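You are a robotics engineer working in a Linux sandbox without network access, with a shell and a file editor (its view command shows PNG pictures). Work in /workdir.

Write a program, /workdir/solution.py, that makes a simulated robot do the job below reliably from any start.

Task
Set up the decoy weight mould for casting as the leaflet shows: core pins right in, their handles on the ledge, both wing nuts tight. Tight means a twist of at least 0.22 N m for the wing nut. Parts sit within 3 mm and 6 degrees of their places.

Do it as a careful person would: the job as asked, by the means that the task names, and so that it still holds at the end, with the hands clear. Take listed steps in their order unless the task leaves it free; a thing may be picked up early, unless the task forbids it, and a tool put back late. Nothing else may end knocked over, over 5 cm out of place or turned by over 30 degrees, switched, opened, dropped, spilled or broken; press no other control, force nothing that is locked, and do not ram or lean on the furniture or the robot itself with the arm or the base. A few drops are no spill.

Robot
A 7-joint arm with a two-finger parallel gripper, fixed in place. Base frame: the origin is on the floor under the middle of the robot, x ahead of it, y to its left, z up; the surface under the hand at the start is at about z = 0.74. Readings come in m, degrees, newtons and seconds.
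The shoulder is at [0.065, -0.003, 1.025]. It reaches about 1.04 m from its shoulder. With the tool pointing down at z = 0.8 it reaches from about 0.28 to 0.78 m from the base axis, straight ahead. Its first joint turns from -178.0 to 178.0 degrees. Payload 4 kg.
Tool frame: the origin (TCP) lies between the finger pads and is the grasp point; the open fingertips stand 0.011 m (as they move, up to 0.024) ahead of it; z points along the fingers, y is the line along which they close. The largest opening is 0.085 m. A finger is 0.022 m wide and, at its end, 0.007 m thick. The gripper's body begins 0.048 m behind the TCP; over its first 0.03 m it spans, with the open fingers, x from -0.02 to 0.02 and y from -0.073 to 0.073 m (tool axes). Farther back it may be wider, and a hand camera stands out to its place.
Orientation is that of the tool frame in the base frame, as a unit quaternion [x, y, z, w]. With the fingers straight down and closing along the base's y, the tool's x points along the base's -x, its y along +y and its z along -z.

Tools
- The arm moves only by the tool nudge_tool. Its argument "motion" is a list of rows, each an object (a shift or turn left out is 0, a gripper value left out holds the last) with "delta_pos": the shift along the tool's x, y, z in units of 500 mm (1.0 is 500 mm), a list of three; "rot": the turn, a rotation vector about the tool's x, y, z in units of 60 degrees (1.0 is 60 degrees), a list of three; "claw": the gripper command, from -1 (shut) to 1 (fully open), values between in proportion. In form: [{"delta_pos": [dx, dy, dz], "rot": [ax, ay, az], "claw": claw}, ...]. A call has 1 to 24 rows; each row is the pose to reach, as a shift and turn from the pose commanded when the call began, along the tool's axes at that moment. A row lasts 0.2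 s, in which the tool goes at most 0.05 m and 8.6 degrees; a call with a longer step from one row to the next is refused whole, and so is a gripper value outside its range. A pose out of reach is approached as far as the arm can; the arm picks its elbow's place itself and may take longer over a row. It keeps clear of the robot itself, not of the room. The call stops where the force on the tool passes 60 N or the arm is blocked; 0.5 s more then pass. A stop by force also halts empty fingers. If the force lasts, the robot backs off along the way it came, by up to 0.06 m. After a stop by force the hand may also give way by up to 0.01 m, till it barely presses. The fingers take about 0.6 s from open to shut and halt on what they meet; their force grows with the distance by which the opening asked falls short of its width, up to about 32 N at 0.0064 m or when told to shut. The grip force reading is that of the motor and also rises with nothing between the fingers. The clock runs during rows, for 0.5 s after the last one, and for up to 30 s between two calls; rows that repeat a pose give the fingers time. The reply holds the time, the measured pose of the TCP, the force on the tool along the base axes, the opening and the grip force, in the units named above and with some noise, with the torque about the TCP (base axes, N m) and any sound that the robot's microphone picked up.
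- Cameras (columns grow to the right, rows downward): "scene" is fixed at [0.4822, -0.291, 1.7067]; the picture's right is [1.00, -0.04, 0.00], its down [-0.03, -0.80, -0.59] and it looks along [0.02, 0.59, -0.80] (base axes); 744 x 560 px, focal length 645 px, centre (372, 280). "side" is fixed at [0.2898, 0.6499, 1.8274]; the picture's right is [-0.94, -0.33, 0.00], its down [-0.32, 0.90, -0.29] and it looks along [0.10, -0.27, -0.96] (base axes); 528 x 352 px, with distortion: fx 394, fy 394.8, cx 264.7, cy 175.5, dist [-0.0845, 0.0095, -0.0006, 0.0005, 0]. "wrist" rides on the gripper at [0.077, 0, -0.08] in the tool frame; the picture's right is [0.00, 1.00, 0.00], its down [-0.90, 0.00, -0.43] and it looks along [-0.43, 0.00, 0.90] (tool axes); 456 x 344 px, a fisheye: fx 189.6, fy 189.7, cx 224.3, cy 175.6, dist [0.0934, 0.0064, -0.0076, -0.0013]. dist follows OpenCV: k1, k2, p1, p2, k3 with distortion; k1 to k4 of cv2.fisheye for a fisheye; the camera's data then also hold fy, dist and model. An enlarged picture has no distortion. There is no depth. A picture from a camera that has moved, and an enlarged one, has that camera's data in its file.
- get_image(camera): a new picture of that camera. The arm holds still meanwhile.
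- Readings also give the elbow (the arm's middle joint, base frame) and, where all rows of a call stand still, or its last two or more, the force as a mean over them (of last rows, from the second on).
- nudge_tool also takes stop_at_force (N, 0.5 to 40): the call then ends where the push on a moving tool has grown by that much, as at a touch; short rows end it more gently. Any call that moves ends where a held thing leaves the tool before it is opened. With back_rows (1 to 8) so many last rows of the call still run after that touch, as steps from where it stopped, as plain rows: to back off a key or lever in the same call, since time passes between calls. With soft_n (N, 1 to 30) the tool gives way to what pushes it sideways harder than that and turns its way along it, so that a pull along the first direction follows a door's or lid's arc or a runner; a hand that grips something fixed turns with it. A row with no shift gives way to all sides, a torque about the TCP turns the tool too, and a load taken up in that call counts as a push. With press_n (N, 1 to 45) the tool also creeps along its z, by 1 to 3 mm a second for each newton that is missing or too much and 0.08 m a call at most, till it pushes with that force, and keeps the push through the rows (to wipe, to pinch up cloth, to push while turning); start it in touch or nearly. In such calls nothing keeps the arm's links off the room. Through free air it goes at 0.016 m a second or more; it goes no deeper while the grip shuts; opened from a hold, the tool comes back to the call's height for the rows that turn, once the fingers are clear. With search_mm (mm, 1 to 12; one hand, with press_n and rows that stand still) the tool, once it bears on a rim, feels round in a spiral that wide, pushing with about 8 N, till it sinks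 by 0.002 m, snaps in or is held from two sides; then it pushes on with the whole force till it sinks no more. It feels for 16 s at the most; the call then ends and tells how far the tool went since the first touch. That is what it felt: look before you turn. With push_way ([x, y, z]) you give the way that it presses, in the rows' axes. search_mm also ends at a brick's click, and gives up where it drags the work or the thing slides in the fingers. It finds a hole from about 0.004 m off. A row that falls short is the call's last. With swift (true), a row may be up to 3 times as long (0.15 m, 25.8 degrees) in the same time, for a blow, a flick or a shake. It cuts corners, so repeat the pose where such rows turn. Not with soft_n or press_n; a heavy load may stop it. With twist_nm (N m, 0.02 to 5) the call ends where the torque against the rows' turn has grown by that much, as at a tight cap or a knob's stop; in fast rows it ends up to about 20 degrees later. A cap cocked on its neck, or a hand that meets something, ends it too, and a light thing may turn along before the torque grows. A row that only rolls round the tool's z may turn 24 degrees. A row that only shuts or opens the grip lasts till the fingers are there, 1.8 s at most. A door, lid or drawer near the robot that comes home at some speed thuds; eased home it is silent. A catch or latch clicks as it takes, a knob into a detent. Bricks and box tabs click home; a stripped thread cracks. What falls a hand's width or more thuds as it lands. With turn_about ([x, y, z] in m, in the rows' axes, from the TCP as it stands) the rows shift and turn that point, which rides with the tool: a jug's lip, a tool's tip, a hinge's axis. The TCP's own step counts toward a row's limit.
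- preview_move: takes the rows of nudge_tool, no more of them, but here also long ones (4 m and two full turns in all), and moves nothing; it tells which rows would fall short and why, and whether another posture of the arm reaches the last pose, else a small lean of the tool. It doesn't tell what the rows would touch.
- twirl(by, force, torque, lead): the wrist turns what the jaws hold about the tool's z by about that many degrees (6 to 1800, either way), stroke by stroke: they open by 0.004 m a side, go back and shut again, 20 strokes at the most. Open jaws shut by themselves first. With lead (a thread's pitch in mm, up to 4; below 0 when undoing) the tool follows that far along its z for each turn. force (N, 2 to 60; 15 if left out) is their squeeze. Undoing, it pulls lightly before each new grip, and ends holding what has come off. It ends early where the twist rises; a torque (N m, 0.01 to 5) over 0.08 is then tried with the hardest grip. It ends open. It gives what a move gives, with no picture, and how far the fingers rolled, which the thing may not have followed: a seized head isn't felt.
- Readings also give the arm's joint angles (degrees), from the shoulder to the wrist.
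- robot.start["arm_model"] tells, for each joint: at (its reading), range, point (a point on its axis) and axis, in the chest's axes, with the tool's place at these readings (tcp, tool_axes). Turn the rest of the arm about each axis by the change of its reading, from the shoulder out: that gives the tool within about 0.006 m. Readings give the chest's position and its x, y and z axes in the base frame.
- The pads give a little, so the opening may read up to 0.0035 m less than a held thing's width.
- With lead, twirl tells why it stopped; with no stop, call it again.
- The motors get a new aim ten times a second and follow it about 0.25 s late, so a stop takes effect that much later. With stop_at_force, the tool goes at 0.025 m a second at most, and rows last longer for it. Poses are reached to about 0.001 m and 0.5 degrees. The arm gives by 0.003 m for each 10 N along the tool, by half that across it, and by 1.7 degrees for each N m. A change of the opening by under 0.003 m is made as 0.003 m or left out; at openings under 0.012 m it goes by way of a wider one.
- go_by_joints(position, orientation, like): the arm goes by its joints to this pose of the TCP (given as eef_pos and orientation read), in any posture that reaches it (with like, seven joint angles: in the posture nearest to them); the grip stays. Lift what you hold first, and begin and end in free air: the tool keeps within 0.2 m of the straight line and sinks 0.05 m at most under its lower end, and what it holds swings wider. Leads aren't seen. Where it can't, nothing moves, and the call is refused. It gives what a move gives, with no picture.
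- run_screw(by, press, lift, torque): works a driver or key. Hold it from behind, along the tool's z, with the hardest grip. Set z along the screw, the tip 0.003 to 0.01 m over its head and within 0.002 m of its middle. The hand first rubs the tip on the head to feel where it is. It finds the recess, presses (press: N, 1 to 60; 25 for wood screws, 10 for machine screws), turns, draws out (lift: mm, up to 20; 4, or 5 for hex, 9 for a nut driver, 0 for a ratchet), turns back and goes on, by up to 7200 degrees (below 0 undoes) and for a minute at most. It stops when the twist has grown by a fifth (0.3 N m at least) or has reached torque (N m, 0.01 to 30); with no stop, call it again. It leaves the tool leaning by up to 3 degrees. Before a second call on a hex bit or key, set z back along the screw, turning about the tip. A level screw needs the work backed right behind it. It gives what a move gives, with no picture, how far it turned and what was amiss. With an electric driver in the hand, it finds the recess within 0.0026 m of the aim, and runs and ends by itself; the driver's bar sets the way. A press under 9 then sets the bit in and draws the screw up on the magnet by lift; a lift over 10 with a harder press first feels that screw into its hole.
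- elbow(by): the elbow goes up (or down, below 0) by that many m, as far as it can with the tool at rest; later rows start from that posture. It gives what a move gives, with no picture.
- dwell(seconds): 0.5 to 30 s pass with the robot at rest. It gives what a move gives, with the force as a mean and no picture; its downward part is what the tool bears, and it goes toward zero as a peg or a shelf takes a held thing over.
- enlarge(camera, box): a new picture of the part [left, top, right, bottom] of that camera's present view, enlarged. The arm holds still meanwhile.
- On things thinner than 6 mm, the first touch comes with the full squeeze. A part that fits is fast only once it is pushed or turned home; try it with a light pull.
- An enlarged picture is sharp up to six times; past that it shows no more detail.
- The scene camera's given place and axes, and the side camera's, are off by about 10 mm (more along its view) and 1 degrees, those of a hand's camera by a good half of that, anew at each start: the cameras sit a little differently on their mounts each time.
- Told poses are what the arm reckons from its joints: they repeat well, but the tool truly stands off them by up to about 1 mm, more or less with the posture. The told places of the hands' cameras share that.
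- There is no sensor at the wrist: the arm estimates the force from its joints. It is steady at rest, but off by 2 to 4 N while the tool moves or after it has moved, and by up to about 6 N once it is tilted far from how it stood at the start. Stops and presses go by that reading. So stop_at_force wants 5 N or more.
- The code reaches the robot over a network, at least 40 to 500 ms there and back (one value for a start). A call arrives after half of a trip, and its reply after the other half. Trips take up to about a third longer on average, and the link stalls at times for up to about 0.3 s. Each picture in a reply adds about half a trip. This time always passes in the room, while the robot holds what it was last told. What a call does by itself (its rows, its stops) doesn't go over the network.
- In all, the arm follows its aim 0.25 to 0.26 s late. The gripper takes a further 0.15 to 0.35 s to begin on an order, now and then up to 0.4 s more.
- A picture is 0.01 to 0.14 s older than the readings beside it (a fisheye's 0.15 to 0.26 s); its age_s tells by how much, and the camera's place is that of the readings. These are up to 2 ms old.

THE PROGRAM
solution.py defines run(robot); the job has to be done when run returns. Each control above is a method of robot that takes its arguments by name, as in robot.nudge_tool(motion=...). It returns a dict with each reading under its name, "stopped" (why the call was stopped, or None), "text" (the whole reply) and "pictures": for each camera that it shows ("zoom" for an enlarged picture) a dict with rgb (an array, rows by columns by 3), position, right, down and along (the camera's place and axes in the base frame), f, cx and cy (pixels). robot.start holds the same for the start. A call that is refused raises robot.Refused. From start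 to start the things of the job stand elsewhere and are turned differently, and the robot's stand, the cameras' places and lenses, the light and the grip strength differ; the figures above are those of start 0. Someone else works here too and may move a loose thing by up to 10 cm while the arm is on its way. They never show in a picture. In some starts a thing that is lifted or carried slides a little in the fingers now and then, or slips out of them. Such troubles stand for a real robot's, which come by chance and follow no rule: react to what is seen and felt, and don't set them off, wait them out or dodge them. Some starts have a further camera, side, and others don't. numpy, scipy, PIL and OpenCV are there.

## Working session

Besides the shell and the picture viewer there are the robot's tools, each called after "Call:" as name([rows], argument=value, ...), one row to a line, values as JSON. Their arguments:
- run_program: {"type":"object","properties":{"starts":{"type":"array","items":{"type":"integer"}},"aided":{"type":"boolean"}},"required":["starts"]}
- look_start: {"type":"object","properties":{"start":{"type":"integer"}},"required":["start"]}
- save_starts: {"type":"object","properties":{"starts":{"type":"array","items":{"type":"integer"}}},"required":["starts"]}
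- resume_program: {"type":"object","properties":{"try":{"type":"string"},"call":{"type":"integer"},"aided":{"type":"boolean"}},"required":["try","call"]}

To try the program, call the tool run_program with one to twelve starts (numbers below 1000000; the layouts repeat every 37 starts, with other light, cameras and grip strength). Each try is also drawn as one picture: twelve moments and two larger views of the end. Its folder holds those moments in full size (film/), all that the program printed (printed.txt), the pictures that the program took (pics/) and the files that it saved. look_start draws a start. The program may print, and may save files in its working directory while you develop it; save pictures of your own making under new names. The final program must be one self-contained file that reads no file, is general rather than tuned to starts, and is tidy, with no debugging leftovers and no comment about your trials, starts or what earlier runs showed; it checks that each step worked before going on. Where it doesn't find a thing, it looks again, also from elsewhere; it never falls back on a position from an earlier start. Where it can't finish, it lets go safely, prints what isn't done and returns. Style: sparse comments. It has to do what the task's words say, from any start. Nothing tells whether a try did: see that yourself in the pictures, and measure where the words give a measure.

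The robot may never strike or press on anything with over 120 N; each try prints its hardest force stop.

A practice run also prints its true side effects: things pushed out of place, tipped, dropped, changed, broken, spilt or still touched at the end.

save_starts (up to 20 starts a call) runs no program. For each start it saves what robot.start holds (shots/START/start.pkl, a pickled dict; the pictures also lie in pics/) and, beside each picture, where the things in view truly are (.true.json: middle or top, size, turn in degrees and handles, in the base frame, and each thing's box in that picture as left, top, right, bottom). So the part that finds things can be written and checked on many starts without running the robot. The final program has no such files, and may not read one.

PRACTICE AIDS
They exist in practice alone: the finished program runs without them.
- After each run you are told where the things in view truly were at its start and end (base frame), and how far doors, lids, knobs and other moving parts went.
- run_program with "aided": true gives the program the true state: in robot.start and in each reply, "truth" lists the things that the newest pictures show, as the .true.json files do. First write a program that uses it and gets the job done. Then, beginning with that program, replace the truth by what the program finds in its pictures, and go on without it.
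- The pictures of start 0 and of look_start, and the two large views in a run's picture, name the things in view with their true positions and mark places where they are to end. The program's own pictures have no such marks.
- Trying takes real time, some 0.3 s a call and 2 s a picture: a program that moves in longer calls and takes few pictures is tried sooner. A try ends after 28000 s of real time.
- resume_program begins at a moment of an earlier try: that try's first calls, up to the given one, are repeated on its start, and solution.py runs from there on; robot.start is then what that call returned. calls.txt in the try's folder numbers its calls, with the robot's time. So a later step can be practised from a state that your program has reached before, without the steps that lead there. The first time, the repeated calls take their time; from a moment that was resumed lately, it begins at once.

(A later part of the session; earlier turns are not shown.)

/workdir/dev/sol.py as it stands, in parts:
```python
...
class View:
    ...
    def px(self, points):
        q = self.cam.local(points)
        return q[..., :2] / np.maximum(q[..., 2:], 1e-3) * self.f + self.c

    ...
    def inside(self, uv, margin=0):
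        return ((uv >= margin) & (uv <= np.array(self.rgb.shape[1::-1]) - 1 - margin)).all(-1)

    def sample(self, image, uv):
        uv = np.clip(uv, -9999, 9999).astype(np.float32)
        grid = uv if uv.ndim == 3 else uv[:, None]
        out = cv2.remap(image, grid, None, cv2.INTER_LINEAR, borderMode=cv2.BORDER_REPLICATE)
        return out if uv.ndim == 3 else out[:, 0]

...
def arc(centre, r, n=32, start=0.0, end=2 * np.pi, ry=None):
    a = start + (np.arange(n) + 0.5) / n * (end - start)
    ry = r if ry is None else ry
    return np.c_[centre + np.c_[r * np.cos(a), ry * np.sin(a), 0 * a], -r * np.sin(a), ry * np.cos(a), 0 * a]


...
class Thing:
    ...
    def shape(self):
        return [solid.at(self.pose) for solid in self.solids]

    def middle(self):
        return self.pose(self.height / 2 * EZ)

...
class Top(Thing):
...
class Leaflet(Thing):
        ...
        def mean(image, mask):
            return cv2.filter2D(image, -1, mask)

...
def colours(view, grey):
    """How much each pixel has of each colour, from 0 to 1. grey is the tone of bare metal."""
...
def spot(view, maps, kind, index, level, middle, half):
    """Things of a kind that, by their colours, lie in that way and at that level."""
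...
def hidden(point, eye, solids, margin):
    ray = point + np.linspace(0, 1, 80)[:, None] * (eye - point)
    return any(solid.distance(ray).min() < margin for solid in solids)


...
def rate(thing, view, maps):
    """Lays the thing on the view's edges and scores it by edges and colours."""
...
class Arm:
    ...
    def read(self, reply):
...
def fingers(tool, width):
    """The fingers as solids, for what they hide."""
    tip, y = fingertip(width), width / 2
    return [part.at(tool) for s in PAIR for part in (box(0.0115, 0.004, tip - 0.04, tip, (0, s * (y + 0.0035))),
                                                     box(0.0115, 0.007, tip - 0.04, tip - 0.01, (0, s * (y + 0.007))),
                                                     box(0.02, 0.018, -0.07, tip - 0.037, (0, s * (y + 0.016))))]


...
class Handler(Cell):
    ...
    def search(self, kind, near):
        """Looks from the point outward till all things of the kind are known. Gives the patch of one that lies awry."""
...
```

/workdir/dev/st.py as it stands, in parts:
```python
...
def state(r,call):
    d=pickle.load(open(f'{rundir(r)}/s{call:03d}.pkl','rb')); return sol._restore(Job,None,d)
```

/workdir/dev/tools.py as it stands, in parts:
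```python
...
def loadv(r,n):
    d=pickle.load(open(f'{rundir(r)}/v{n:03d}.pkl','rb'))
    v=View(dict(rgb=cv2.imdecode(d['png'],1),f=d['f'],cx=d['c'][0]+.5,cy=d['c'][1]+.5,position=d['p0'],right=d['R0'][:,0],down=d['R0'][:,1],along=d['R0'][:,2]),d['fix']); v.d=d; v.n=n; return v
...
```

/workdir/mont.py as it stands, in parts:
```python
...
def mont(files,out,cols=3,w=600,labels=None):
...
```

```bash
cd /workdir; cat src/i_job.py; cat dev/st.py dev/show.py dev/log.sh dev/sum.sh dev/e_drop.py
```

```text
def leant(pose, pivot):
    """The pose, leant about the pivot towards the robot as little as the arm needs."""
    axis = np.cross(heading(bearing(pivot - SHOULDER)), EZ)
    options = [Pose(pivot, turn(lean * DEG * axis)) * pose.shifted(-pivot) for lean in np.arange(0, 12, 0.25)]
    return next((option for option in options if reachable(option, REACH - 0.003)), options[-1])


class Job(Handler):
    """The leaflet's steps."""

    def __init__(self, robot):
        super().__init__(robot)
        self.steps = [(kind, i) for kind in (Pin, Core, Top, Collar, Nut, Cup) for i in range(kind.count)]
        self.fitted = {}

    def to_do(self):
        return [step for step in self.steps if step not in self.fitted]

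    def fetch(self, kind, goals, near):
        """Takes a thing of the kind in such a way that it can be brought to one of the goals; gives that goal."""
        for attempt in range(8):
            thing, view = self.find(kind, near)
            near = thing.middle()
            plan = None if thing.rest else self.plan(thing, goals, kind.entry + 0.008, kind.roll, kind.most_lean)
            if plan is not None:
                if self.pick(thing, view, *plan[:2]):
                    return plan[2]
                continue
            blocker, way = None, [near]
            if kind is Top and apart(near, SHOULDER) > 0.7:
                blocker, way = self.draw_nearer(thing, view)
            elif not self.shift(thing, view):
                others = [t for t in self.things if not t.done and t is not thing and not isinstance(t, Block)]
                blocker = min(others, key=lambda t: min(s.distance(near) for s in t.shape()), default=None)
            if blocker is not None:
                self.shift(*self.find(type(blocker), blocker.middle()), way)
            near = thing.middle()
        raise Trouble(f'a {kind.name} could not be taken')

    def sight(self, point):
        """How far the mould stands off its reckoned place, as seen from where the hand is now."""
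        view = self.arm.look((point + self.base.pose.p) / 2, 0.11)
        edges = np.vstack([self.seen(view, thing) for thing in self.things if thing.done and thing is not self.leaflet])
        here = Pose(point)
        edges = placed(edges, here.inv())
        x, share = fit_edges([view], lambda x: [placed(edges, here.nudged(x))], [0.001] * 3 + [0.002] * 3, (5, 4, 3, 2, 2))
        dbg('sight', view.n, np.round(x * 1e3, 2), share)  #DBG
        dbg_mark(view, placed(edges, here.nudged(x)))  #DBG
        return x[:3]

    def aim(self, goal):
        """Gives the tool's pose with the held thing home, from a look at it and one at the mould."""
        if not self.in_hand():
            raise Trouble(f'a {self.held.name} sits askew in the fingers')
        tool = goal.shifted(self.sight(goal.p)) * self.inside.inv()
        if not reachable(tool, REACH + 0.004) or clearance([tool], hand_balls(self.arm.width), self.solids())[0] < -0.002:
            raise Trouble(f'a {self.held.name} slid too far in the fingers')
        return tool

    def insert(self, goal):
        """Lowers the held thing into its place, feeling for it if need be, and lets go. Gives the tool's pose there."""
        arm, thing = self.arm, self.held
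        for attempt in range(3):
            tool = self.aim(goal)
            # A core pin comes down short of its place, so that its handle clears the mould's edge.
            short = tool.shifted(-(0.003 + 0.001 * attempt) * goal.R[:, 1]) if isinstance(thing, Core) else tool
            arm.line(short.shifted((thing.entry + 0.003) * EZ), 0.002, rest=1)
            down = [short.shifted(z * EZ) for z in np.linspace(thing.entry + 0.001, 0.002, int(thing.entry / 0.002) + 1)]
            arm.rows(down + [tool.shifted(z * EZ) for z in (0.002, 0.0005, -0.001)], stop_at_force=7)
            self.keep()
            gap = (arm.pose.p - tool.p)[2]
            dbg('down', np.round(goal.local((arm.pose * self.inside).p) * 1e3, 2), gap)  #DBG
            search = thing.round and attempt > 0 and gap > thing.entry - 0.003
            if search:
                arm.rows([arm.aim] * 4, True, press_n=8, search_mm=1 + 2 * attempt, push_way=(-arm.pose.R[2]).tolist())
            if search or 0.0015 < gap < thing.entry - 0.003:
                arm.rise(tool.p[2] - arm.pose.p[2] - 0.008, 0.002, stop_at_force=18)
            self.keep()
            if (arm.pose.p - tool.p)[2] < 0.0018 and apart(arm.pose.p, tool.p) < (0.006 if search else 0.0025):
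                grip = arm.pose
                self.let_go()
                return grip
            arm.line(tool.shifted((thing.entry + 0.007) * EZ), 0.005, loaded=True)
            self.keep()
        raise Trouble(f'a {thing.name} would not go in')

    def start_thread(self, goal):
        """Sets the held nut on its stud and turns it till it holds against a light pull; gives the stud's place."""
        arm = self.arm
        for attempt in range(3):
            tool = self.aim(goal)
            stud = (tool * self.inside).p
            arm.line(tool.shifted((Nut.entry + 0.003) * EZ), 0.002, rest=1)
            arm.line(tool, 0.002, stop_at_force=6)
            self.keep()
            dbg('on stud', np.round(goal.local((arm.pose * self.inside).p) * 1e3, 2))  #DBG
            start, pivot = arm.pose, stud + Nut.entry * EZ
            angles = np.arange(0, min(attitude(start)[1] + 95 * DEG, np.pi), 7.5 * DEG)
            arm.rows([leant(flat(pivot, -a) * start.shifted(-pivot), pivot) for a in angles],
                     press_n=6 + 3 * attempt, push_way=(-start.R[2]).tolist())
            low = arm.pose.p[2]
            arm.rise(0.006, 0.001, stop_at_force=12)
            self.keep()
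            dbg('pull', arm.pose.p[2] - low, 'sank', start.p[2] - low)  #DBG
            if arm.pose.p[2] - low < 0.002:
                return stud
            arm.rise(0.005)
            arm.line(tool.shifted((Nut.entry + 0.007) * EZ))
            self.keep()
        raise Trouble('a wing nut would not take the thread')

    def tighten(self, stud):
        """Runs the nut down by half turns till the torque shows that it is tight."""
        arm, nut = self.arm, self.held
        self.held, nut.pose = None, Pose(stud)
        out, high, idle, careful = bearing(stud - SHOULDER), Nut.entry - 0.0006, [], False
        point, width, past = nut.hold
        upright = Pose(stud + (point[2] - past + fingertip(width)) * EZ, downward(out))
        home = leant(upright.shifted(high * EZ), stud + (high + 0.003) * EZ).shifted(-high * EZ)

        def at(roll):
            return Pose(home.p + high * EZ, home.R @ turn(-roll * EZ))

        def rolled():
            return -bearing(home.R.T @ arm.pose.R[:, 0])

        def sweep(end):
            return [at(roll) for roll in np.linspace(rolled(), end, int(abs(end - rolled()) / (15 * DEG)) + 2)]

        arm.grip(0.054)
        arm.line(at(rolled()), 0.003, loaded=True)
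        for stroke in range(24):
            if stroke:
                arm.grip(0.054)
            first = wrap(rolled() - 30 * DEG, np.pi) + 30 * DEG
            arm.rows(sweep(first), loaded=True)
            if np.linalg.norm(arm.pose.p - at(first).p) > 0.0012:
                arm.line(at(first), rest=1)
            idle.append(arm.twist)
            arm.aim = arm.pose
            arm.grip(0)
            if arm.width < 0.008:
                raise Trouble('a wing nut is not on its stud')
            firm = 0
            while rolled() > -(86 + 40 * bool(firm)) * DEG:
                roll = rolled()
                step = 2.5 * DEG if firm else 15 * DEG if careful or high < 0.0014 else roll + np.pi / 2
                stopped = not arm.rows(sweep(roll - step) + [at(roll - step)] * int(step < 0.3), loaded=True, twist_nm=0.7)
                high = max(high - PITCH * (roll - rolled()) / (2 * np.pi), 0.0)
                careful = careful or stopped
                firm = firm + 1 if arm.twist - np.mean(idle) > TIGHT + 0.1 else 0
                dbg('twist', arm.twist, np.mean(idle), 'high', high, 'stroke', stroke, firm) if firm or stopped else 0  #DBG
                if firm == 3:
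                    nut.pose = flat(stud, bearing(arm.pose.R[:, 0]))
                    arm.grip(0.045)
                    arm.rise(0.04, loaded=True)
                    arm.read(arm.call('elbow', by=0.2))
                    return
        raise Trouble('a wing nut would not get tight')

    def confirm(self, thing):
        """Whether a picture, from where the hand is or from above, shows the thing in its place."""
        half, goal = max(0.035, 1.9 * thing.size), thing.pose
        for again in (False, True):
            view = self.view(goal(thing.height * EZ), max(0.17, 1.6 * half), half) if again else self.arm.look(goal.p, half)
            if view is not None:
                edges = placed(self.seen(view, thing), goal.inv())
                sigma = [0.001, 0.001, 0.0005, 0, 0, 0 if thing.round else 0.05]
                pose, share = fit_pose([view], lambda eye: edges, goal, sigma, (14, 10, 8, 6, 4, 3, 2))
                dbg('confirm', view.n, thing.name, 0, np.round(goal.local(pose.p) * 1e3, 2), share, _truth(self, thing))  #DBG
                if share > thing.sure and np.linalg.norm(pose.p - goal.p) < 0.0025:
                    return True
        return False

    def fit(self, kind, index):
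        goals = [self.base.pose * flat(kind.places[index], a * DEG) for a in range(0, 360, kind.spin)]
        goal = self.fetch(kind, goals, goals[0].p)
        thing = self.held
        self.travel((goal * self.inside.inv()).shifted((kind.entry + 0.007) * EZ))
        dbg_state(self)  #DBG
        if kind is Nut:
            self.tighten(self.start_thread(goal))
        else:
            grip = self.insert(goal)
            thing.pose = goal
            if not self.confirm(thing):
                self.travel(grip.shifted(0.05 * EZ), thing.hold.width + 0.006)
                if not self.take(thing, grip, 0.006, kind.entry + 0.01):
                    self.forget(thing)
                    self.lost = kind, goal.p
                raise Trouble(f'a {kind.name} is not seen in its place')
        thing.done = True
        self.fitted[kind, index] = thing

    def review(self):
        """Looks over the mould, and strikes off what lies open to view but is no longer in its place."""
        self.before = self.overview()
        for (kind, index), thing in list(self.fitted.items()):
            cover = {Pin: (Top, 0), Core: (Top, 0), Top: (Collar, 0), Collar: (Nut, index), Nut: (Nut, index)}.get(kind)
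            if cover not in self.fitted and not self.confirm(thing):
                del self.fitted[kind, index]
                self.forget(thing)
                self.lost = kind, thing.middle()
                raise Trouble(f'a {kind.name} has left its place')

    def advance(self, shaken):
        """Clears up after any mishap, then takes the next step. False once there is none."""
        if self.held is not None:
            self.put_back()
        if self.lost is not None:
            self.retrieve()
        if shaken or not self.to_do() or self.to_do()[0][0].colour == 'steel':
            self.review()
        for step in self.to_do()[:1]:
            self.fit(*step)
            return True
        return False

    def finish(self):
        if self.base is None:
            self.find_mould()
            self.survey()
        in_a_row = 0
        for _ in range(45):
            dbg_state(self)  #DBG
            try:
                if not self.advance(in_a_row > 0):
                    return
                in_a_row = 0
            except (Trouble, self.arm.robot.Refused) as trouble:
                dbg('TROUBLE', trouble)  #DBG
                in_a_row += 1
                if in_a_row > 5:
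                    raise
        raise Trouble('too much went wrong')

    def withdraw(self):
        if self.held is not None:
            self.put_back()
        self.arm.line(within_reach(self.arm.pose.shifted(0.1 * EZ)), 0.03)


def run(robot):
    job = Job(robot)
    try:
        job.finish()
        print('The mould is set up.')
    except (Trouble, robot.Refused) as trouble:
        left = [kind.name for kind, i in job.to_do()]
        print(f'Stopped, as {trouble}. Not fitted: {", ".join(left)}.')
    job.withdraw()
from fake import *
def state(r,call):
    d=pickle.load(open(f'{rundir(r)}/s{call:03d}.pkl','rb')); return sol._restore(Job,None,d)
from st import *
import os
r=sys.argv[1]; cols=int(sys.argv[2]); ids=[]
for a in sys.argv[3:]: ids+=list(range(int(a.split('-')[0]),int(a.split('-')[-1])+1))
ims=[]
for n in ids:
    v=loadv(r,n); f=rundir(r)+'/e%03d.pkl'%n
    if os.path.exists(f):
        E=pickle.load(open(f,'rb')); ims.append(dots(v,E[::len(E)//150+1]))
    else: ims.append(v.rgb)
mont.mont(ims,'/workdir/m1.png',cols,min(400,1400//cols),labels=list(map(str,ids)))
#!/bin/bash
# usage: log.sh RUN:START [from_call] [to_call]  -- compact log
d=$(ls -d /workdir/runs/$(printf %03d ${1%%:*})_start${1##*:}); 
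awk -v a=${2:-0} -v b=${3:-99999} '{c=substr($1,3)+0} c>=a&&c<=b' $d/say.txt | grep -v 'travel gap' | sed -E 's/ t[0-9]+ r[0-9]+\]/]/; s/ to \[[^]]*\]//; s/ T \[[^]]*\]//; s/ q \[[^]]*\]//; s/stop_at_force/saf/' | cut -c1-${W:-190}
#!/bin/bash
# usage: sum.sh RUN  -- troubles and oddities of each start of a run
for d in /workdir/runs/$(printf %03d $1)_start*; do echo "== $(basename $d) $(tail -1 $d/say.txt | cut -d']' -f1)] $(tail -1 $d/printed.txt | cut -c1-120)"
grep -E "TROUBLE|draw|stopped in|thud|crack|lean -?[1-9]|twist.* 3$" $d/say.txt | grep -v "force on the tool changed" | sed -E 's/ t[0-9]+ r[0-9]+\]/]/; s/ to \[[^]]*\]//; s/ T \[[^]]*\]//; s/ q \[[^]]*\]//' | cut -c1-${W:-150} | head -${N:-25}; done
class Dropper(Job):
    """Practice only: lets go of things on the way."""
    schedule = {}
    def travel(self, goal, width=None):
        step = (self.to_do() or [None])[0]
        near = self.base is not None and self.held is not None and step and apart((goal * self.inside).p, self.base.pose(step[0].places[step[1]])) < 0.01
        key = step and (step[0].__name__, step[1])
        if near and key in self.schedule:
            left = self.schedule.pop(key)
            poses = self.way(goal, width)
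            n = max([i for i, p in enumerate(poses) if apart(p.p, goal.p) >= left] + [2])
            arm = self.arm
            head, tail = poses[:max(n - 3, 1)], poses[max(n - 3, 1):n + 3]
            arm.rows(head)
            arm.set_claw(arm.width + 0.012)
            arm.rows(tail)
            dbg('DROP', key, left)
            arm.grip(arm.width); arm.rise(0.03); arm.grip(0)
            self.keep()
        return Job.travel(self, goal, width)
def _go(job, schedule, budget=800):
    _STATE['budget'] = budget
    job.schedule = dict(schedule)
    try:
        job.finish(); print('The mould is set up.')
    except Trouble as t:
        print('Stopped:', t, len(job.to_do()))
```

```bash
cd /workdir/dev; W=170 ./log.sh 22:18 200 420 | grep -v '\] rows' | head -70; python3 show.py 22:18 4 69 70 72 74 76-81 103
```

```text
[c202] DROP ('Top', 0) 0.02
[c206] TROUBLE a mould top slipped out of the fingers
[c207] elbow [3.6,33.6,30.9,88.8,-18.5,62.8,-58.3]
[c209] scan 67 []
[c209] patch 67 mould top 14788 [0.6033,-0.1563,0.7478]
[c211] scan 68 []
[c211] patch 68 mould top 9425 [0.5968,-0.1455,0.7478]
[c211] gather mould top width 0.03837 z 0.008 lean 0 slack 0.012
[c215] gripped 0 off [0.25,-0.12,-40.4]
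[c218] elbow [-2.6,44.9,23.2,79.,-18.4,59.8,-61.2]
[c220] scan 69 [('pouring cup', 1, [0.98, 0.49], [13.7, -7.8, -3.5])]
[c220] patch 69 mould top 13149 [0.6437,-0.1485,0.7478]
[c222] scan 70 [('pouring cup', 1, [0.96, 0.6], [15.4, -11.4, -3.5])]
[c222] patch 70 mould top 12341 [0.6414,-0.1485,0.7478]
[c222] gather mould top width 0.05539 z -9.237e-14 lean 0 slack 0.02
[c226] gripped 0.0521 off [-0.14,0.17,-0.87]
[c232] scan 71 [('pouring cup', 1, [0.96, 0.67], [13.4, -8.0, -3.5])]
[c232] patch 71 mould top 12226 [0.6394,-0.1501,0.7478]
[c234] scan 72 [('pouring cup', 1, [0.96, 0.66], [14.3, -8.0, -3.5])]
[c234] patch 72 mould top 12418 [0.6405,-0.1514,0.7478]
[c234] gather mould top width 0.05708 z -9.359e-14 lean 0 slack 0.02
[c238] gripped 0.0521 off [-0.89,-0.31,-0.24]
[c244] scan 73 [('pouring cup', 1, [0.95, 0.67], [13.9, -8.1, -3.5])]
[c244] patch 73 mould top 12179 [0.6376,-0.1489,0.7478]
[c246] scan 74 [('pouring cup', 1, [0.96, 0.53], [14.0, -8.3, -3.5])]
[c246] patch 74 mould top 12482 [0.6383,-0.15,0.7478]
[c246] gather mould top width 0.05516 z -9.526e-14 lean -4 slack 0.02
[c250] gripped 0.0521 off [0.34,-0.37,-0.63]
[c256] TROUBLE a mould top was not found
[c258] scan 75 [('mould top', 0, [1.0, 0.87], [-221.7, 287.4, -0.2]), ('brass collar', 0, [1.0, 0.79], [-0.0, 0.9, -0.2]), ('wing nut', 0, [1.0, 0.67], [-0.3, 1.4, -0.2])
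[c261] confirm 77 guide pin 0 [-0.17,-0.17,0.02] 0.6445 ('truth', [0.5, -1.1, 0.1], 107.0, 0)
[c262] confirm 78 guide pin 0 [-0.41,-0.02,0.02] 0.7729 ('truth', [0.1, -1.1, 0.2], -138.0, 0)
[c263] confirm 79 core pin 0 [-2.28,-1.23,0.27] 0.7111 ('truth', [-0.4, -1.0, 1.1], -94.0, 2)
[c265] confirm 80 core pin 0 [-0.69,-1.08,0.11] 0.2411 ('truth', [-0.4, -1.0, 1.1], -94.0, 2)
[c265] TROUBLE a core pin has left its place
[c267] scan 81 []
[c267] patch 81 core pin 646 [0.4841,-0.0788,0.7658]
[c269] scan 82 []
[c269] patch 82 core pin 628 [0.484,-0.079,0.7658]
[c269] gather core pin width 0.01741 z 0.018 lean 0 slack 0.007
[c273] gripped 0.0161 off [-0.15,0.39,0.21]
[c280] scan 83 [('core pin', 0, [1.0, 0.65], [330.6, -105.7, -0.2]), ('pouring cup', 1, [0.96, 0.51], [13.8, -8.0, -3.5])]
[c283] confirm 85 guide pin 0 [-0.02,-0.08,0.01] 0.7038 ('truth', [0.5, -1.1, 0.1], 107.0, 0)
[c284] confirm 86 guide pin 0 [-0.39,-0.01,0.02] 0.6447 ('truth', [0.1, -1.1, 0.2], -138.0, 0)
[c285] confirm 87 core pin 0 [-0.23,0.5,0.19] 0.7303 ('truth', [0.5, -1.0, 0.2], -90.0, 0)
[c286] confirm 88 core pin 0 [-1.09,0.39,0.16] 0.6962 ('truth', [0.4, -1.1, 0.2], -91.0, 0)
[c287] confirm 89 core pin 0 [0.1,0.53,0.23] 0.8667 ('truth', [0.3, -1.1, 0.2], -90.0, 0)
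[c289] scan 90 [('core pin', 0, [1.0, 0.62], [330.4, -105.7, -0.2])]
[c289] plan core pin lean 0 slack 0.018 cost 1.144
[c291] standoff 91 core pin snap [-0.18,-0.14,0.] 0.6847 both [-0.16,-0.14,0.18,0.,0.,0.07] 0.6606 ('truth', [0.6, -1.3, 0.2], -150.0, 0)
[c294] gripped 0.0161 off [0.09,-0.61,-0.07]
[c297] in hand 92 core pin [0.71,-0.13,-0.1] [0.,0.3,-0.2] 0.6488 ('truth', [0.0, -1.1, -0.3], -90.0, 0)
[c298] sight 93 [0.24,-0.2,-0.15,0.02,0.41,-0.68] 0.6804
[c300] down [-0.37,0.42,0.13] 0.0002714
[c303] confirm 94 core pin 0 [-0.36,0.8,-0.04] 0.6267 ('truth', [0.6, -1.0, 0.1], -90.0, 0)
[c306] confirm 96 guide pin 0 [-0.03,-0.32,-0.01] 0.7321 ('truth', [0.5, -1.1, 0.1], 107.0, 0)
[c307] confirm 97 guide pin 0 [-0.27,-0.03,0.02] 0.6536 ('truth', [0.1, -1.1, 0.2], -138.0, 0)
[c308] confirm 98 core pin 0 [-0.13,0.51,0.14] 0.7778 ('truth', [0.5, -1.0, 0.2], -90.0, 0)
[c309] confirm 99 core pin 0 [-1.01,0.38,0.11] 0.7975 ('truth', [0.4, -1.1, 0.2], -91.0, 0)
[c310] confirm 100 core pin 0 [0.18,0.53,0.2] 0.7416 ('truth', [0.3, -1.1, 0.2], -90.0, 0)
[c311] confirm 101 core pin 0 [-0.42,0.31,0.23] 0.7333 ('truth', [0.6, -1.0, 0.1], -90.0, 0)
[c313] scan 102 [('pouring cup', 1, [1.0, 0.5], [13.6, -7.5, -3.5])]
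[c315] scan 103 [('pouring cup', 1, [1.0, 0.49], [14.2, -7.8, -3.5])]
[c315] patch 103 mould top 10242 [0.3831,-0.1842,0.7478]
[c315] gather mould top width 0.05555 z 1.676e-14 lean 0 slack 0.02
[c319] gripped 0.0521 off [0.18,1.17,-0.5]
[c326] scan 104 [('mould top', 0, [1.0, 0.9], [-221.6, 288.1, -0.2]), ('brass collar', 0, [1.0, 0.82], [-0.1, 1.1, -0.2]), ('wing nut', 0, [1.0, 0.73], [-0.3, 1.5, -0.2])
[c328] scan 105 [('mould top', 0, [1.0, 0.85], [-221.5, 288.1, -0.2]), ('wing nut', 0, [1.0, 0.77], [-0.3, 1.6, -0.2])]
[c328] plan mould top lean 0 slack 0.018 cost 1.247
[c330] standoff 106 mould top snap [-0.13,-0.07,0.] 0.8025 both [-0.02,-0.07,0.19,0.,0.,-0.3] 0.8295 ('truth', [0.5, -1.1, 0.2], 95.0, 0)
```

View /workdir/m1.png

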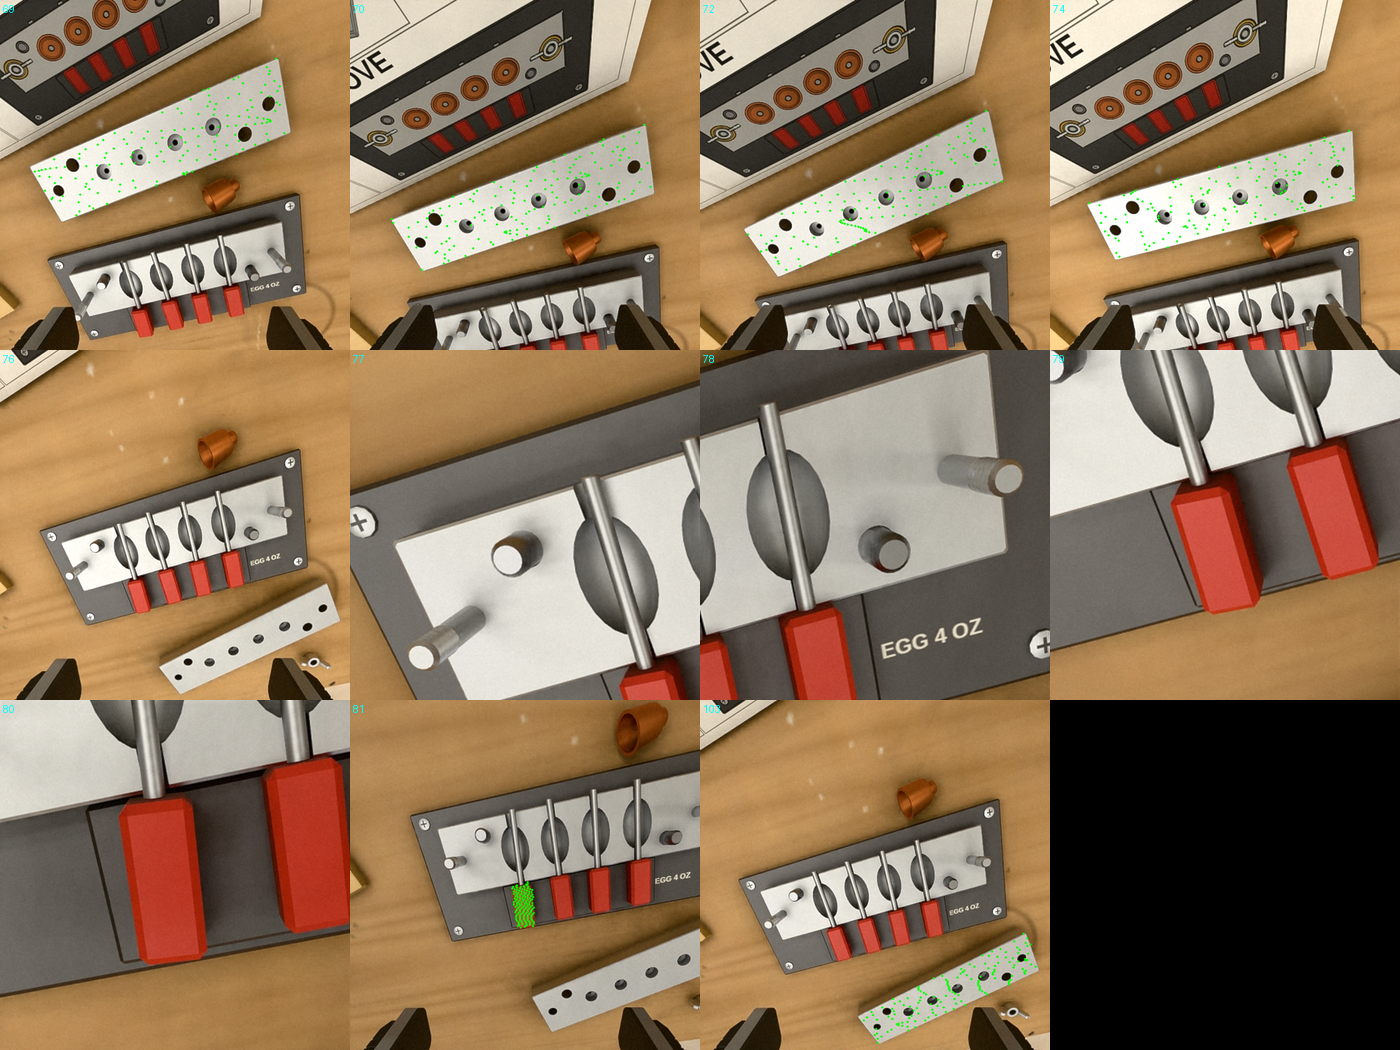

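```bash
cd /workdir/dev; cat fake.py tools.py | head -120; ls ../runs/022_start18/s*.pkl | head -50 | xargs -n1 basename | tr '\n' ' '
```

```text
from tools import *
LAY=pickle.load(open('/workdir/dev/layouts.pkl','rb'))
def fake(i,cls=None):
    c=object.__new__(cls or Handler); L=LAY[i]
    c.bench=BENCH; c.base=Base(Pose(*L['base'])); c.leaflet=Leaflet(Pose(*L['foot'])); c.base.done=c.leaflet.done=True
    c.things=[c.base,c.leaflet]; c.held=c.inside=c.lost=c.before=None; c.spots=np.zeros((0,3)); c.most_strain=STRAIN
    K={k.name:k for k in KINDS}
    for u in L['things']:
        k=K.get(u['name'])
        if k is None: continue
        p=flat([*u['centre'][:2],u['foot_top_z'][0]],u['yaw']*DEG)
        if k is Core: p=p*Pose([0,-.0275,0])
        c.things.append(k(p,0,1.5))
    return c
def draw(c,extra=(),S=500):
    im=np.full((int(1.5*S),int(1.4*S),3),235,np.uint8); f=lambda p:(int((p[0]+.3)*S),int((1.0-p[1])*S))
    for r in (.3,.72): cv2.circle(im,f(SHOULDER),int(r*S),(180,180,180),1)
    for t in c.things:
        col={Top:(0,0,255),Base:(0,0,0),Leaflet:(0,160,0),Block:(200,200,100)}.get(type(t),(200,0,0))
        for s in t.shape()[:3 if not isinstance(t,Leaflet) else 1]:
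            P=s.pose(np.array(list(itertools.product(*[(-h,h) for h in s.half]))))
            cv2.polylines(im,[cv2.convexHull(np.array([f(p) for p in P]))],True,col,1)
    for pose in extra:
        cv2.polylines(im,[np.array([f(p) for p in pose(np.array([[.105,.026,0],[-.105,.026,0],[-.105,-.026,0],[.105,-.026,0]]))])],True,(255,0,255),1)
    return im
if __name__=='__main__':
    ims=[]
    for i in range(20):
        c=fake(i); t=c.loose(Top)
        if not t: print(i,'no top'); continue
        t=t[0]; M=c.base.pose; d=t.pose.p-SHOULDER
        plan=c.plan(t,[M*flat([0,0,0],a*DEG) for a in (0,180)],.046)
        print(i,'r %.3f'%np.hypot(*d[:2]),'angle from radial %.0f'%(wrap(bearing(t.pose.R[:,0])-bearing(d),np.pi)/DEG),'mould r %.3f'%apart(M.p,SHOULDER),'ang %.0f'%(wrap(bearing(M.R[:,0])-bearing(M.p-SHOULDER),np.pi)/DEG),'lean %.0f'%(np.linalg.norm(attitude(plan[0])[0])/DEG) if plan else 'NONE')
        if not plan: ims.append((i,draw(c)))
    mont.mont([a[1] for a in ims],'/workdir/m1.png',4,460,labels=[str(a[0]) for a in ims])
import sys,glob,pickle; sys.path[:0]=['/workdir/dev','/workdir']
from sol import *
import sol, mont
sol._STATE['quiet']=True
def rundir(r):
    if r is None: return sorted(glob.glob('/workdir/runs/*'))[-1]
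    a=str(r).split(':'); return sorted(glob.glob(f'/workdir/runs/{int(a[0]):03d}_start'+(a[1] if len(a)>1 else '*')))[0]
def loadv(r,n):
    d=pickle.load(open(f'{rundir(r)}/v{n:03d}.pkl','rb'))
    v=View(dict(rgb=cv2.imdecode(d['png'],1),f=d['f'],cx=d['c'][0]+.5,cy=d['c'][1]+.5,position=d['p0'],right=d['R0'][:,0],down=d['R0'][:,1],along=d['R0'][:,2]),d['fix']); v.d=d; v.n=n; return v
def nviews(r): return len(glob.glob(rundir(r)+'/v*.pkl'))
def dots(v,P,im=None,col=(0,255,0)):
    im=v.rgb.copy() if im is None else im
    for u in v.px(np.array(P)[:,:3]):
        if np.abs(u).max()<3000: cv2.circle(im,tuple(np.round(u*8).astype(int)),7,col,-1,cv2.LINE_AA,3)
    return im
def plane(v,O,A,B,ar,br,res=.0001,step=.005):
    a=np.arange(*ar,res); b=np.arange(*br,res)[::-1]
    P=O+a[None,:,None]*A+b[:,None,None]*B; uv=v.px(P).astype(np.float32)
    im=cv2.remap(v.rgb,uv[...,0],uv[...,1],cv2.INTER_CUBIC); im=(255*(im/255.)**.7).astype(np.uint8)
    for t in np.arange(np.ceil(ar[0]/step),ar[1]/step):
        x=int(round((t*step-ar[0])/res)); im[::4,min(x,im.shape[1]-1)]=(0,255,255); cv2.putText(im,'%g'%round(t*step*1e3),(x+1,10),0,.35,(0,255,0))
    for t in np.arange(np.ceil(br[0]/step),br[1]/step):
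        y=len(b)-1-int(round((t*step-br[0])/res)); im[y,::4]=(0,255,255); cv2.putText(im,'%g'%round(t*step*1e3),(0,y-1),0,.35,(0,255,0))
    return im
if __name__=='__main__':
    r=sys.argv[1]; ids=[]
    for a in sys.argv[3:]:
        ids+=list(range(int(a.split('-')[0]),int(a.split('-')[-1])+1))
    cols=int(sys.argv[2]); mont.mont([loadv(r,i).rgb for i in ids],'/workdir/m1.png',cols,min(456,1600//cols),labels=[str(i) for i in ids])
s037.pkl s053.pkl s067.pkl s074.pkl s092.pkl s107.pkl s114.pkl s123.pkl s130.pkl s140.pkl s147.pkl s157.pkl s164.pkl s176.pkl s183.pkl s206.pkl s256.pkl s265.pkl s296.pkl s303.pkl s335.pkl s342.pkl s353.pkl s360.pkl s370.pkl s377.pkl s392.pkl s467.pkl s482.pkl s556.pkl s668.pkl s782.pkl 
```

```bash
cd /workdir/dev; cat > t_top.py <<'E'
from st import *
for call,ns in ((206,(69,70,72,74)),(303,(103,))):
    j=state('22:18',call)
    for n in ns:
        v=loadv('22:18',n); maps=colours(v,j.grey); eye=v.cam.p
        cover = fingers(v.tool, v.d['width']) + [s for thing in j.things if thing.done for s in thing.shape()]
        th=spot(v,maps,Top,0,j.bench,v.d['point'],1.4*v.d['half'])
        print(n,len(th))
        for t in th:
            around = v.px(arc(t.middle(), 1.3 * Top.size + 0.012, 24)[:, :3]); around=around[v.inside(around)]
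            print('  ',t.score,len(around),v.sample(maps['wood'], around).mean(),hidden(t.middle(),eye,cover,.004)); rate(t,v,maps); print(t.parts)
E
python3 t_top.py
```

```text
69 10
   1.0 24 0.21354167 False
(np.float64(1.0), 0.8588709677419355)
   0.8 14 0.4387091 False
(np.float64(0.7346743295019157), 0.24342543990523727)
   0.7917739073435466 18 0.28345764 False
(np.float64(0.7534340659340659), 0.21766373917863174)
   0.7737380710302615 14 0.32779408 True
(np.float64(0.7506644328435262), 0.13797980999124462)
   0.7172224381390739 24 0.35779706 True
(np.float64(0.5951280159108778), 0.34644176113990044)
   0.7119883082129739 14 0.21428572 True
(np.float64(0.5224665289833432), 0.3117563144580738)
   0.7029358485165764 24 0.5642348 True
(np.float64(0.48457134751712566), 0.1830691675986013)
   0.67056209842364 10 0.2 True
(np.float64(0.6801632724556268), 0.18114044791773745)
   0.6592200734398581 16 0.5613705 True
(np.float64(0.649137895832891), 0.17220005622276893)
   0.6463328821905728 18 0.3888889 True
(np.float64(0.603730528442948), 0.21071904228332847)
70 8
   0.9831451247720158 24 0.21983452 False
(np.float64(1.0), 0.8387096774193549)
   0.8449098462071911 18 0.33333334 False
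(np.float64(0.7974537037037036), 0.2190107444807284)
   0.8415760507186254 16 0.1875 True
(np.float64(0.8173743133321185), 0.3089067499688331)
   0.7823149575127496 19 0.25740585 False
(np.float64(0.7540409482758621), 0.25605896144237333)
   0.7427244597467884 17 0.587029 True
(np.float64(0.7399394161812294), 0.22447527930850075)
   0.73515625 13 0.23084527 True
(np.float64(0.7333194024222238), 0.13941688042182426)
   0.7281848878571482 14 0.5 True
(np.float64(0.7096143364906311), 0.28529561626973576)
   0.6654276670764548 14 0.08928572 True
(np.float64(0.6868585754628382), 0.20994332016155284)
72 9
   0.995176399455351 24 0.24990653 False
(np.float64(0.9999999999999999), 0.8790322580645161)
   0.8398030346837537 19 0.41641697 False
(np.float64(0.8129987134857581), 0.26881720430107525)
   0.8183989524841309 16 0.1875 True
(np.float64(0.7915720063097337), 0.23652730669294084)
   0.7633137051812533 16 0.51738656 True
(np.float64(0.6923822761541787), 0.21282667803341115)
   0.761212100982666 14 0.5 True
(np.float64(0.7696395683288575), 0.28490954106396965)
   0.7522752285003662 14 0.09837307 True
(np.float64(0.7593140431812833), 0.15265404550652756)
   0.7327319651842117 18 0.34635594 False
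(np.float64(0.41452882256925383), 0.10515963841998388)
   0.6524744090579806 12 0.25 True
(np.float64(0.60978963971138), 0.4173581011883624)
   0.6182366492701512 10 0.3 True
(np.float64(0.6277365217021867), 0.1995702631333295)
74 9
   1.0 24 0.29430613 False
(np.float64(1.0), 0.8588709677419355)
   0.8211111111111111 16 0.38251758 False
(np.float64(0.807813262110171), 0.32555386974553396)
   0.8205132352955202 16 0.26721233 True
(np.float64(0.821471461802284), 0.20475288553440824)
   0.7932192228173698 18 0.2777778 False
(np.float64(0.7346743295019157), 0.24731182795698925)
   0.7624153687288768 19 0.43606958 True
(np.float64(0.7292855443920285), 0.2296292259579613)
   0.7553923058509826 15 0.46666667 True
(np.float64(0.7136421768753618), 0.257073484148298)
   0.6999623380858322 16 0.25321493 True
(np.float64(0.6400009690341861), 0.24178253883539244)
   0.6721287381415274 11 0.16475312 True
(np.float64(0.6555928622975069), 0.10508295562532213)
   0.6520480683871679 11 0.27272728 True
(np.float64(0.6226210026513963), 0.21060875134590346)
103 9
   1.0 24 0.4131851 False
(np.float64(1.0), 0.8346774193548387)
   0.869796022668585 16 0.42038137 False
(np.float64(0.8219145761503206), 0.30395101889585835)
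   0.7946979426995827 16 0.8125 False
(np.float64(0.7530121490342732), 0.26839490618024553)
   0.69202819279262 18 0.39636135 True
(np.float64(0.6443528083275104), 0.24144880964949325)
   0.6874399234087039 16 0.5 True
(np.float64(0.6094637916201637), 0.13553844451904296)
   0.678142554619733 24 0.41310534 True
(np.float64(0.6242369981373059), 0.2890876031691028)
   0.6596890194662686 18 0.6111111 True
(np.float64(0.6567892617192761), 0.11993975252718539)
   0.6535757078843958 24 0.20833333 True
(np.float64(0.6173685620812809), 0.18692554966095956)
   0.6529228834544911 24 0.7336585 True
(np.float64(0.6537475003915674), 0.21400628551360099)
```

```bash
cd /workdir; python3 - <<'E'
import glob,re,collections,numpy as np
C=collections.defaultdict(list);H=collections.defaultdict(list)
for d in sorted(glob.glob('runs/0*')):
    if int(d[5:8])<14: continue
    try: L=open(d+'/say.txt').read().split('\n')
    except: continue
    for l in L:
        m=re.search(r'\] confirm (\d+) ([a-z ]+) 0 \[([^\]]*)\] ([\d.]+)',l)
        if m: C[m[2]].append((float(m[4]),d[5:],int(m[1]),np.linalg.norm(eval('['+m[3]+']')).round(1)))
        m=re.search(r'\] in hand (\d+) ([a-z ]+) \[([^\]]*)\] \[([^\]]*)\] ([\d.]+)',l)
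        if m: H[m[2]].append((float(m[5]),d[5:],int(m[1])))
for k,v in C.items(): v.sort(); print('confirm',k,len(v),np.percentile([a[0] for a in v],[10,50]).round(2),[(round(a[0],2),a[1],a[2],float(a[3])) for a in v[:6]])
for k,v in H.items(): v.sort(); print('hand',k,len(v),np.percentile([a[0] for a in v],[10,50]).round(2),[(round(a[0],2),a[1],a[2]) for a in v[:5]])
E
```

```text
confirm guide pin 57 [0.48 0.61] [(0.38, '022_start3', 35, 0.4), (0.48, '020_start1', 22, 0.5), (0.48, '017_start2', 21, 0.2), (0.48, '017_start0', 25, 0.2), (0.48, '019_start0', 25, 0.1), (0.48, '022_start3', 49, 0.5)]
confirm core pin 84 [0.54 0.71] [(0.15, '016_start5', 46, 1.1), (0.24, '022_start18', 80, 1.3), (0.33, '019_start0', 45, 0.4), (0.37, '016_start5', 47, 0.8), (0.4, '022_start3', 59, 0.4), (0.42, '019_start0', 44, 0.6)]
confirm mould top 9 [0.61 0.81] [(0.53, '016_start5', 52, 1.0), (0.63, '022_start3', 97, 0.5), (0.72, '017_start8', 53, 0.7), (0.8, '017_start2', 51, 0.9), (0.81, '020_start1', 109, 0.9), (0.82, '019_start13', 61, 1.1)]
confirm brass collar 31 [0.53 0.57] [(0.44, '019_start13', 66, 0.9), (0.49, '022_start3', 102, 0.8), (0.53, '020_start1', 124, 0.9), (0.53, '020_start1', 134, 1.0), (0.53, '022_start3', 112, 0.3), (0.54, '019_start13', 71, 0.3)]
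confirm wing nut 6 [0.34 0.36] [(0.34, '019_start8', 75, 0.1), (0.34, '019_start8', 70, 0.1), (0.34, '019_start13', 81, 0.2), (0.38, '016_start5', 92, 0.4), (0.38, '019_start13', 76, 0.3), (0.42, '016_start5', 87, 1.0)]
confirm pouring cup 28 [0.58 0.68] [(0.5, '019_start13', 101, 0.6), (0.51, '022_start3', 169, 1.3), (0.58, '019_start13', 96, 0.3), (0.58, '022_start3', 162, 0.5), (0.59, '022_start3', 157, 0.9), (0.59, '019_start13', 91, 0.6)]
hand guide pin 31 [0.41 0.51] [(0.15, '022_start3', 23), (0.3, '022_start3', 28), (0.36, '017_start9', 24), (0.41, '019_start13', 19), (0.42, '022_start3', 33)]
hand core pin 49 [0.6  0.71] [(0.33, '019_start0', 42), (0.55, '019_start13', 39), (0.59, '022_start3', 52), (0.6, '019_start13', 50), (0.6, '017_start9', 39)]
hand mould top 10 [0.45 0.65] [(0.16, '017_start9', 52), (0.49, '022_start3', 95), (0.61, '019_start13', 57), (0.64, '019_start8', 53), (0.65, '019_start13', 59)]
hand brass collar 21 [0.46 0.55] [(0.4, '016_start5', 55), (0.43, '020_start1', 112), (0.46, '022_start3', 100), (0.47, '019_start13', 64), (0.5, '016_start5', 76)]
hand wing nut 14 [0.44 0.53] [(0.42, '022_start3', 118), (0.42, '022_start3', 124), (0.49, '016_start5', 90), (0.49, '017_start2', 64), (0.52, '019_start8', 68)]
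hand pouring cup 19 [0.46 0.55] [(0.35, '022_start3', 144), (0.44, '022_start3', 134), (0.47, '019_start13', 99), (0.48, '019_start13', 89), (0.5, '022_start3', 155)]
```

```bash
cd /workdir/dev; cat > t_m.py <<'E'
from st import *
ims=[];labs=[]
for a in sys.argv[2:]:
    r,n=a.rsplit(':',1); ims.append(loadv(r,int(n)).rgb); labs.append(a)
mont.mont(ims,'/workdir/m1.png',int(sys.argv[1]),300,labels=labs)
E
python3 t_m.py 4 16:5:46 16:5:47 19:0:44 19:0:45 22:3:59 22:3:60 22:3:35 22:3:28; grep -h "confirm \(4[4-7]\|59\|60\) core" ../runs/016_start5/say.txt ../runs/019_start0/say.txt ../runs/022_start3/say.txt
```

```text
[c135 t212 r184] confirm 46 core pin 0 [1.06,0.06,0.01] 0.1494 ('truth', [0.4, -2.5, 2.9], -44.0, 4)
[c137 t218 r188] confirm 47 core pin 0 [0.75,-0.14,-0.05] 0.3737 ('truth', [0.4, -2.5, 2.9], -44.0, 4)
[c135 t280 r236] confirm 44 core pin 0 [-0.19,-0.53,0.11] 0.4208 ('truth', [-0.8, 1.4, 10.6], -45.0, 13)
[c137 t282 r239] confirm 45 core pin 0 [0.39,-0.17,0.07] 0.3333 ('truth', [-0.8, 1.4, 10.6], -45.0, 13)
[c186 t339 r308] confirm 59 core pin 0 [-0.19,-0.34,-0.09] 0.4034 ('truth', [-0.6, 1.4, 0.0], -45.0, 0)
[c188 t340 r309] confirm 60 core pin 0 [-0.21,-0.05,0.04] 0.5444 ('truth', [-0.6, 1.4, 0.0], -45.0, 0)
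```

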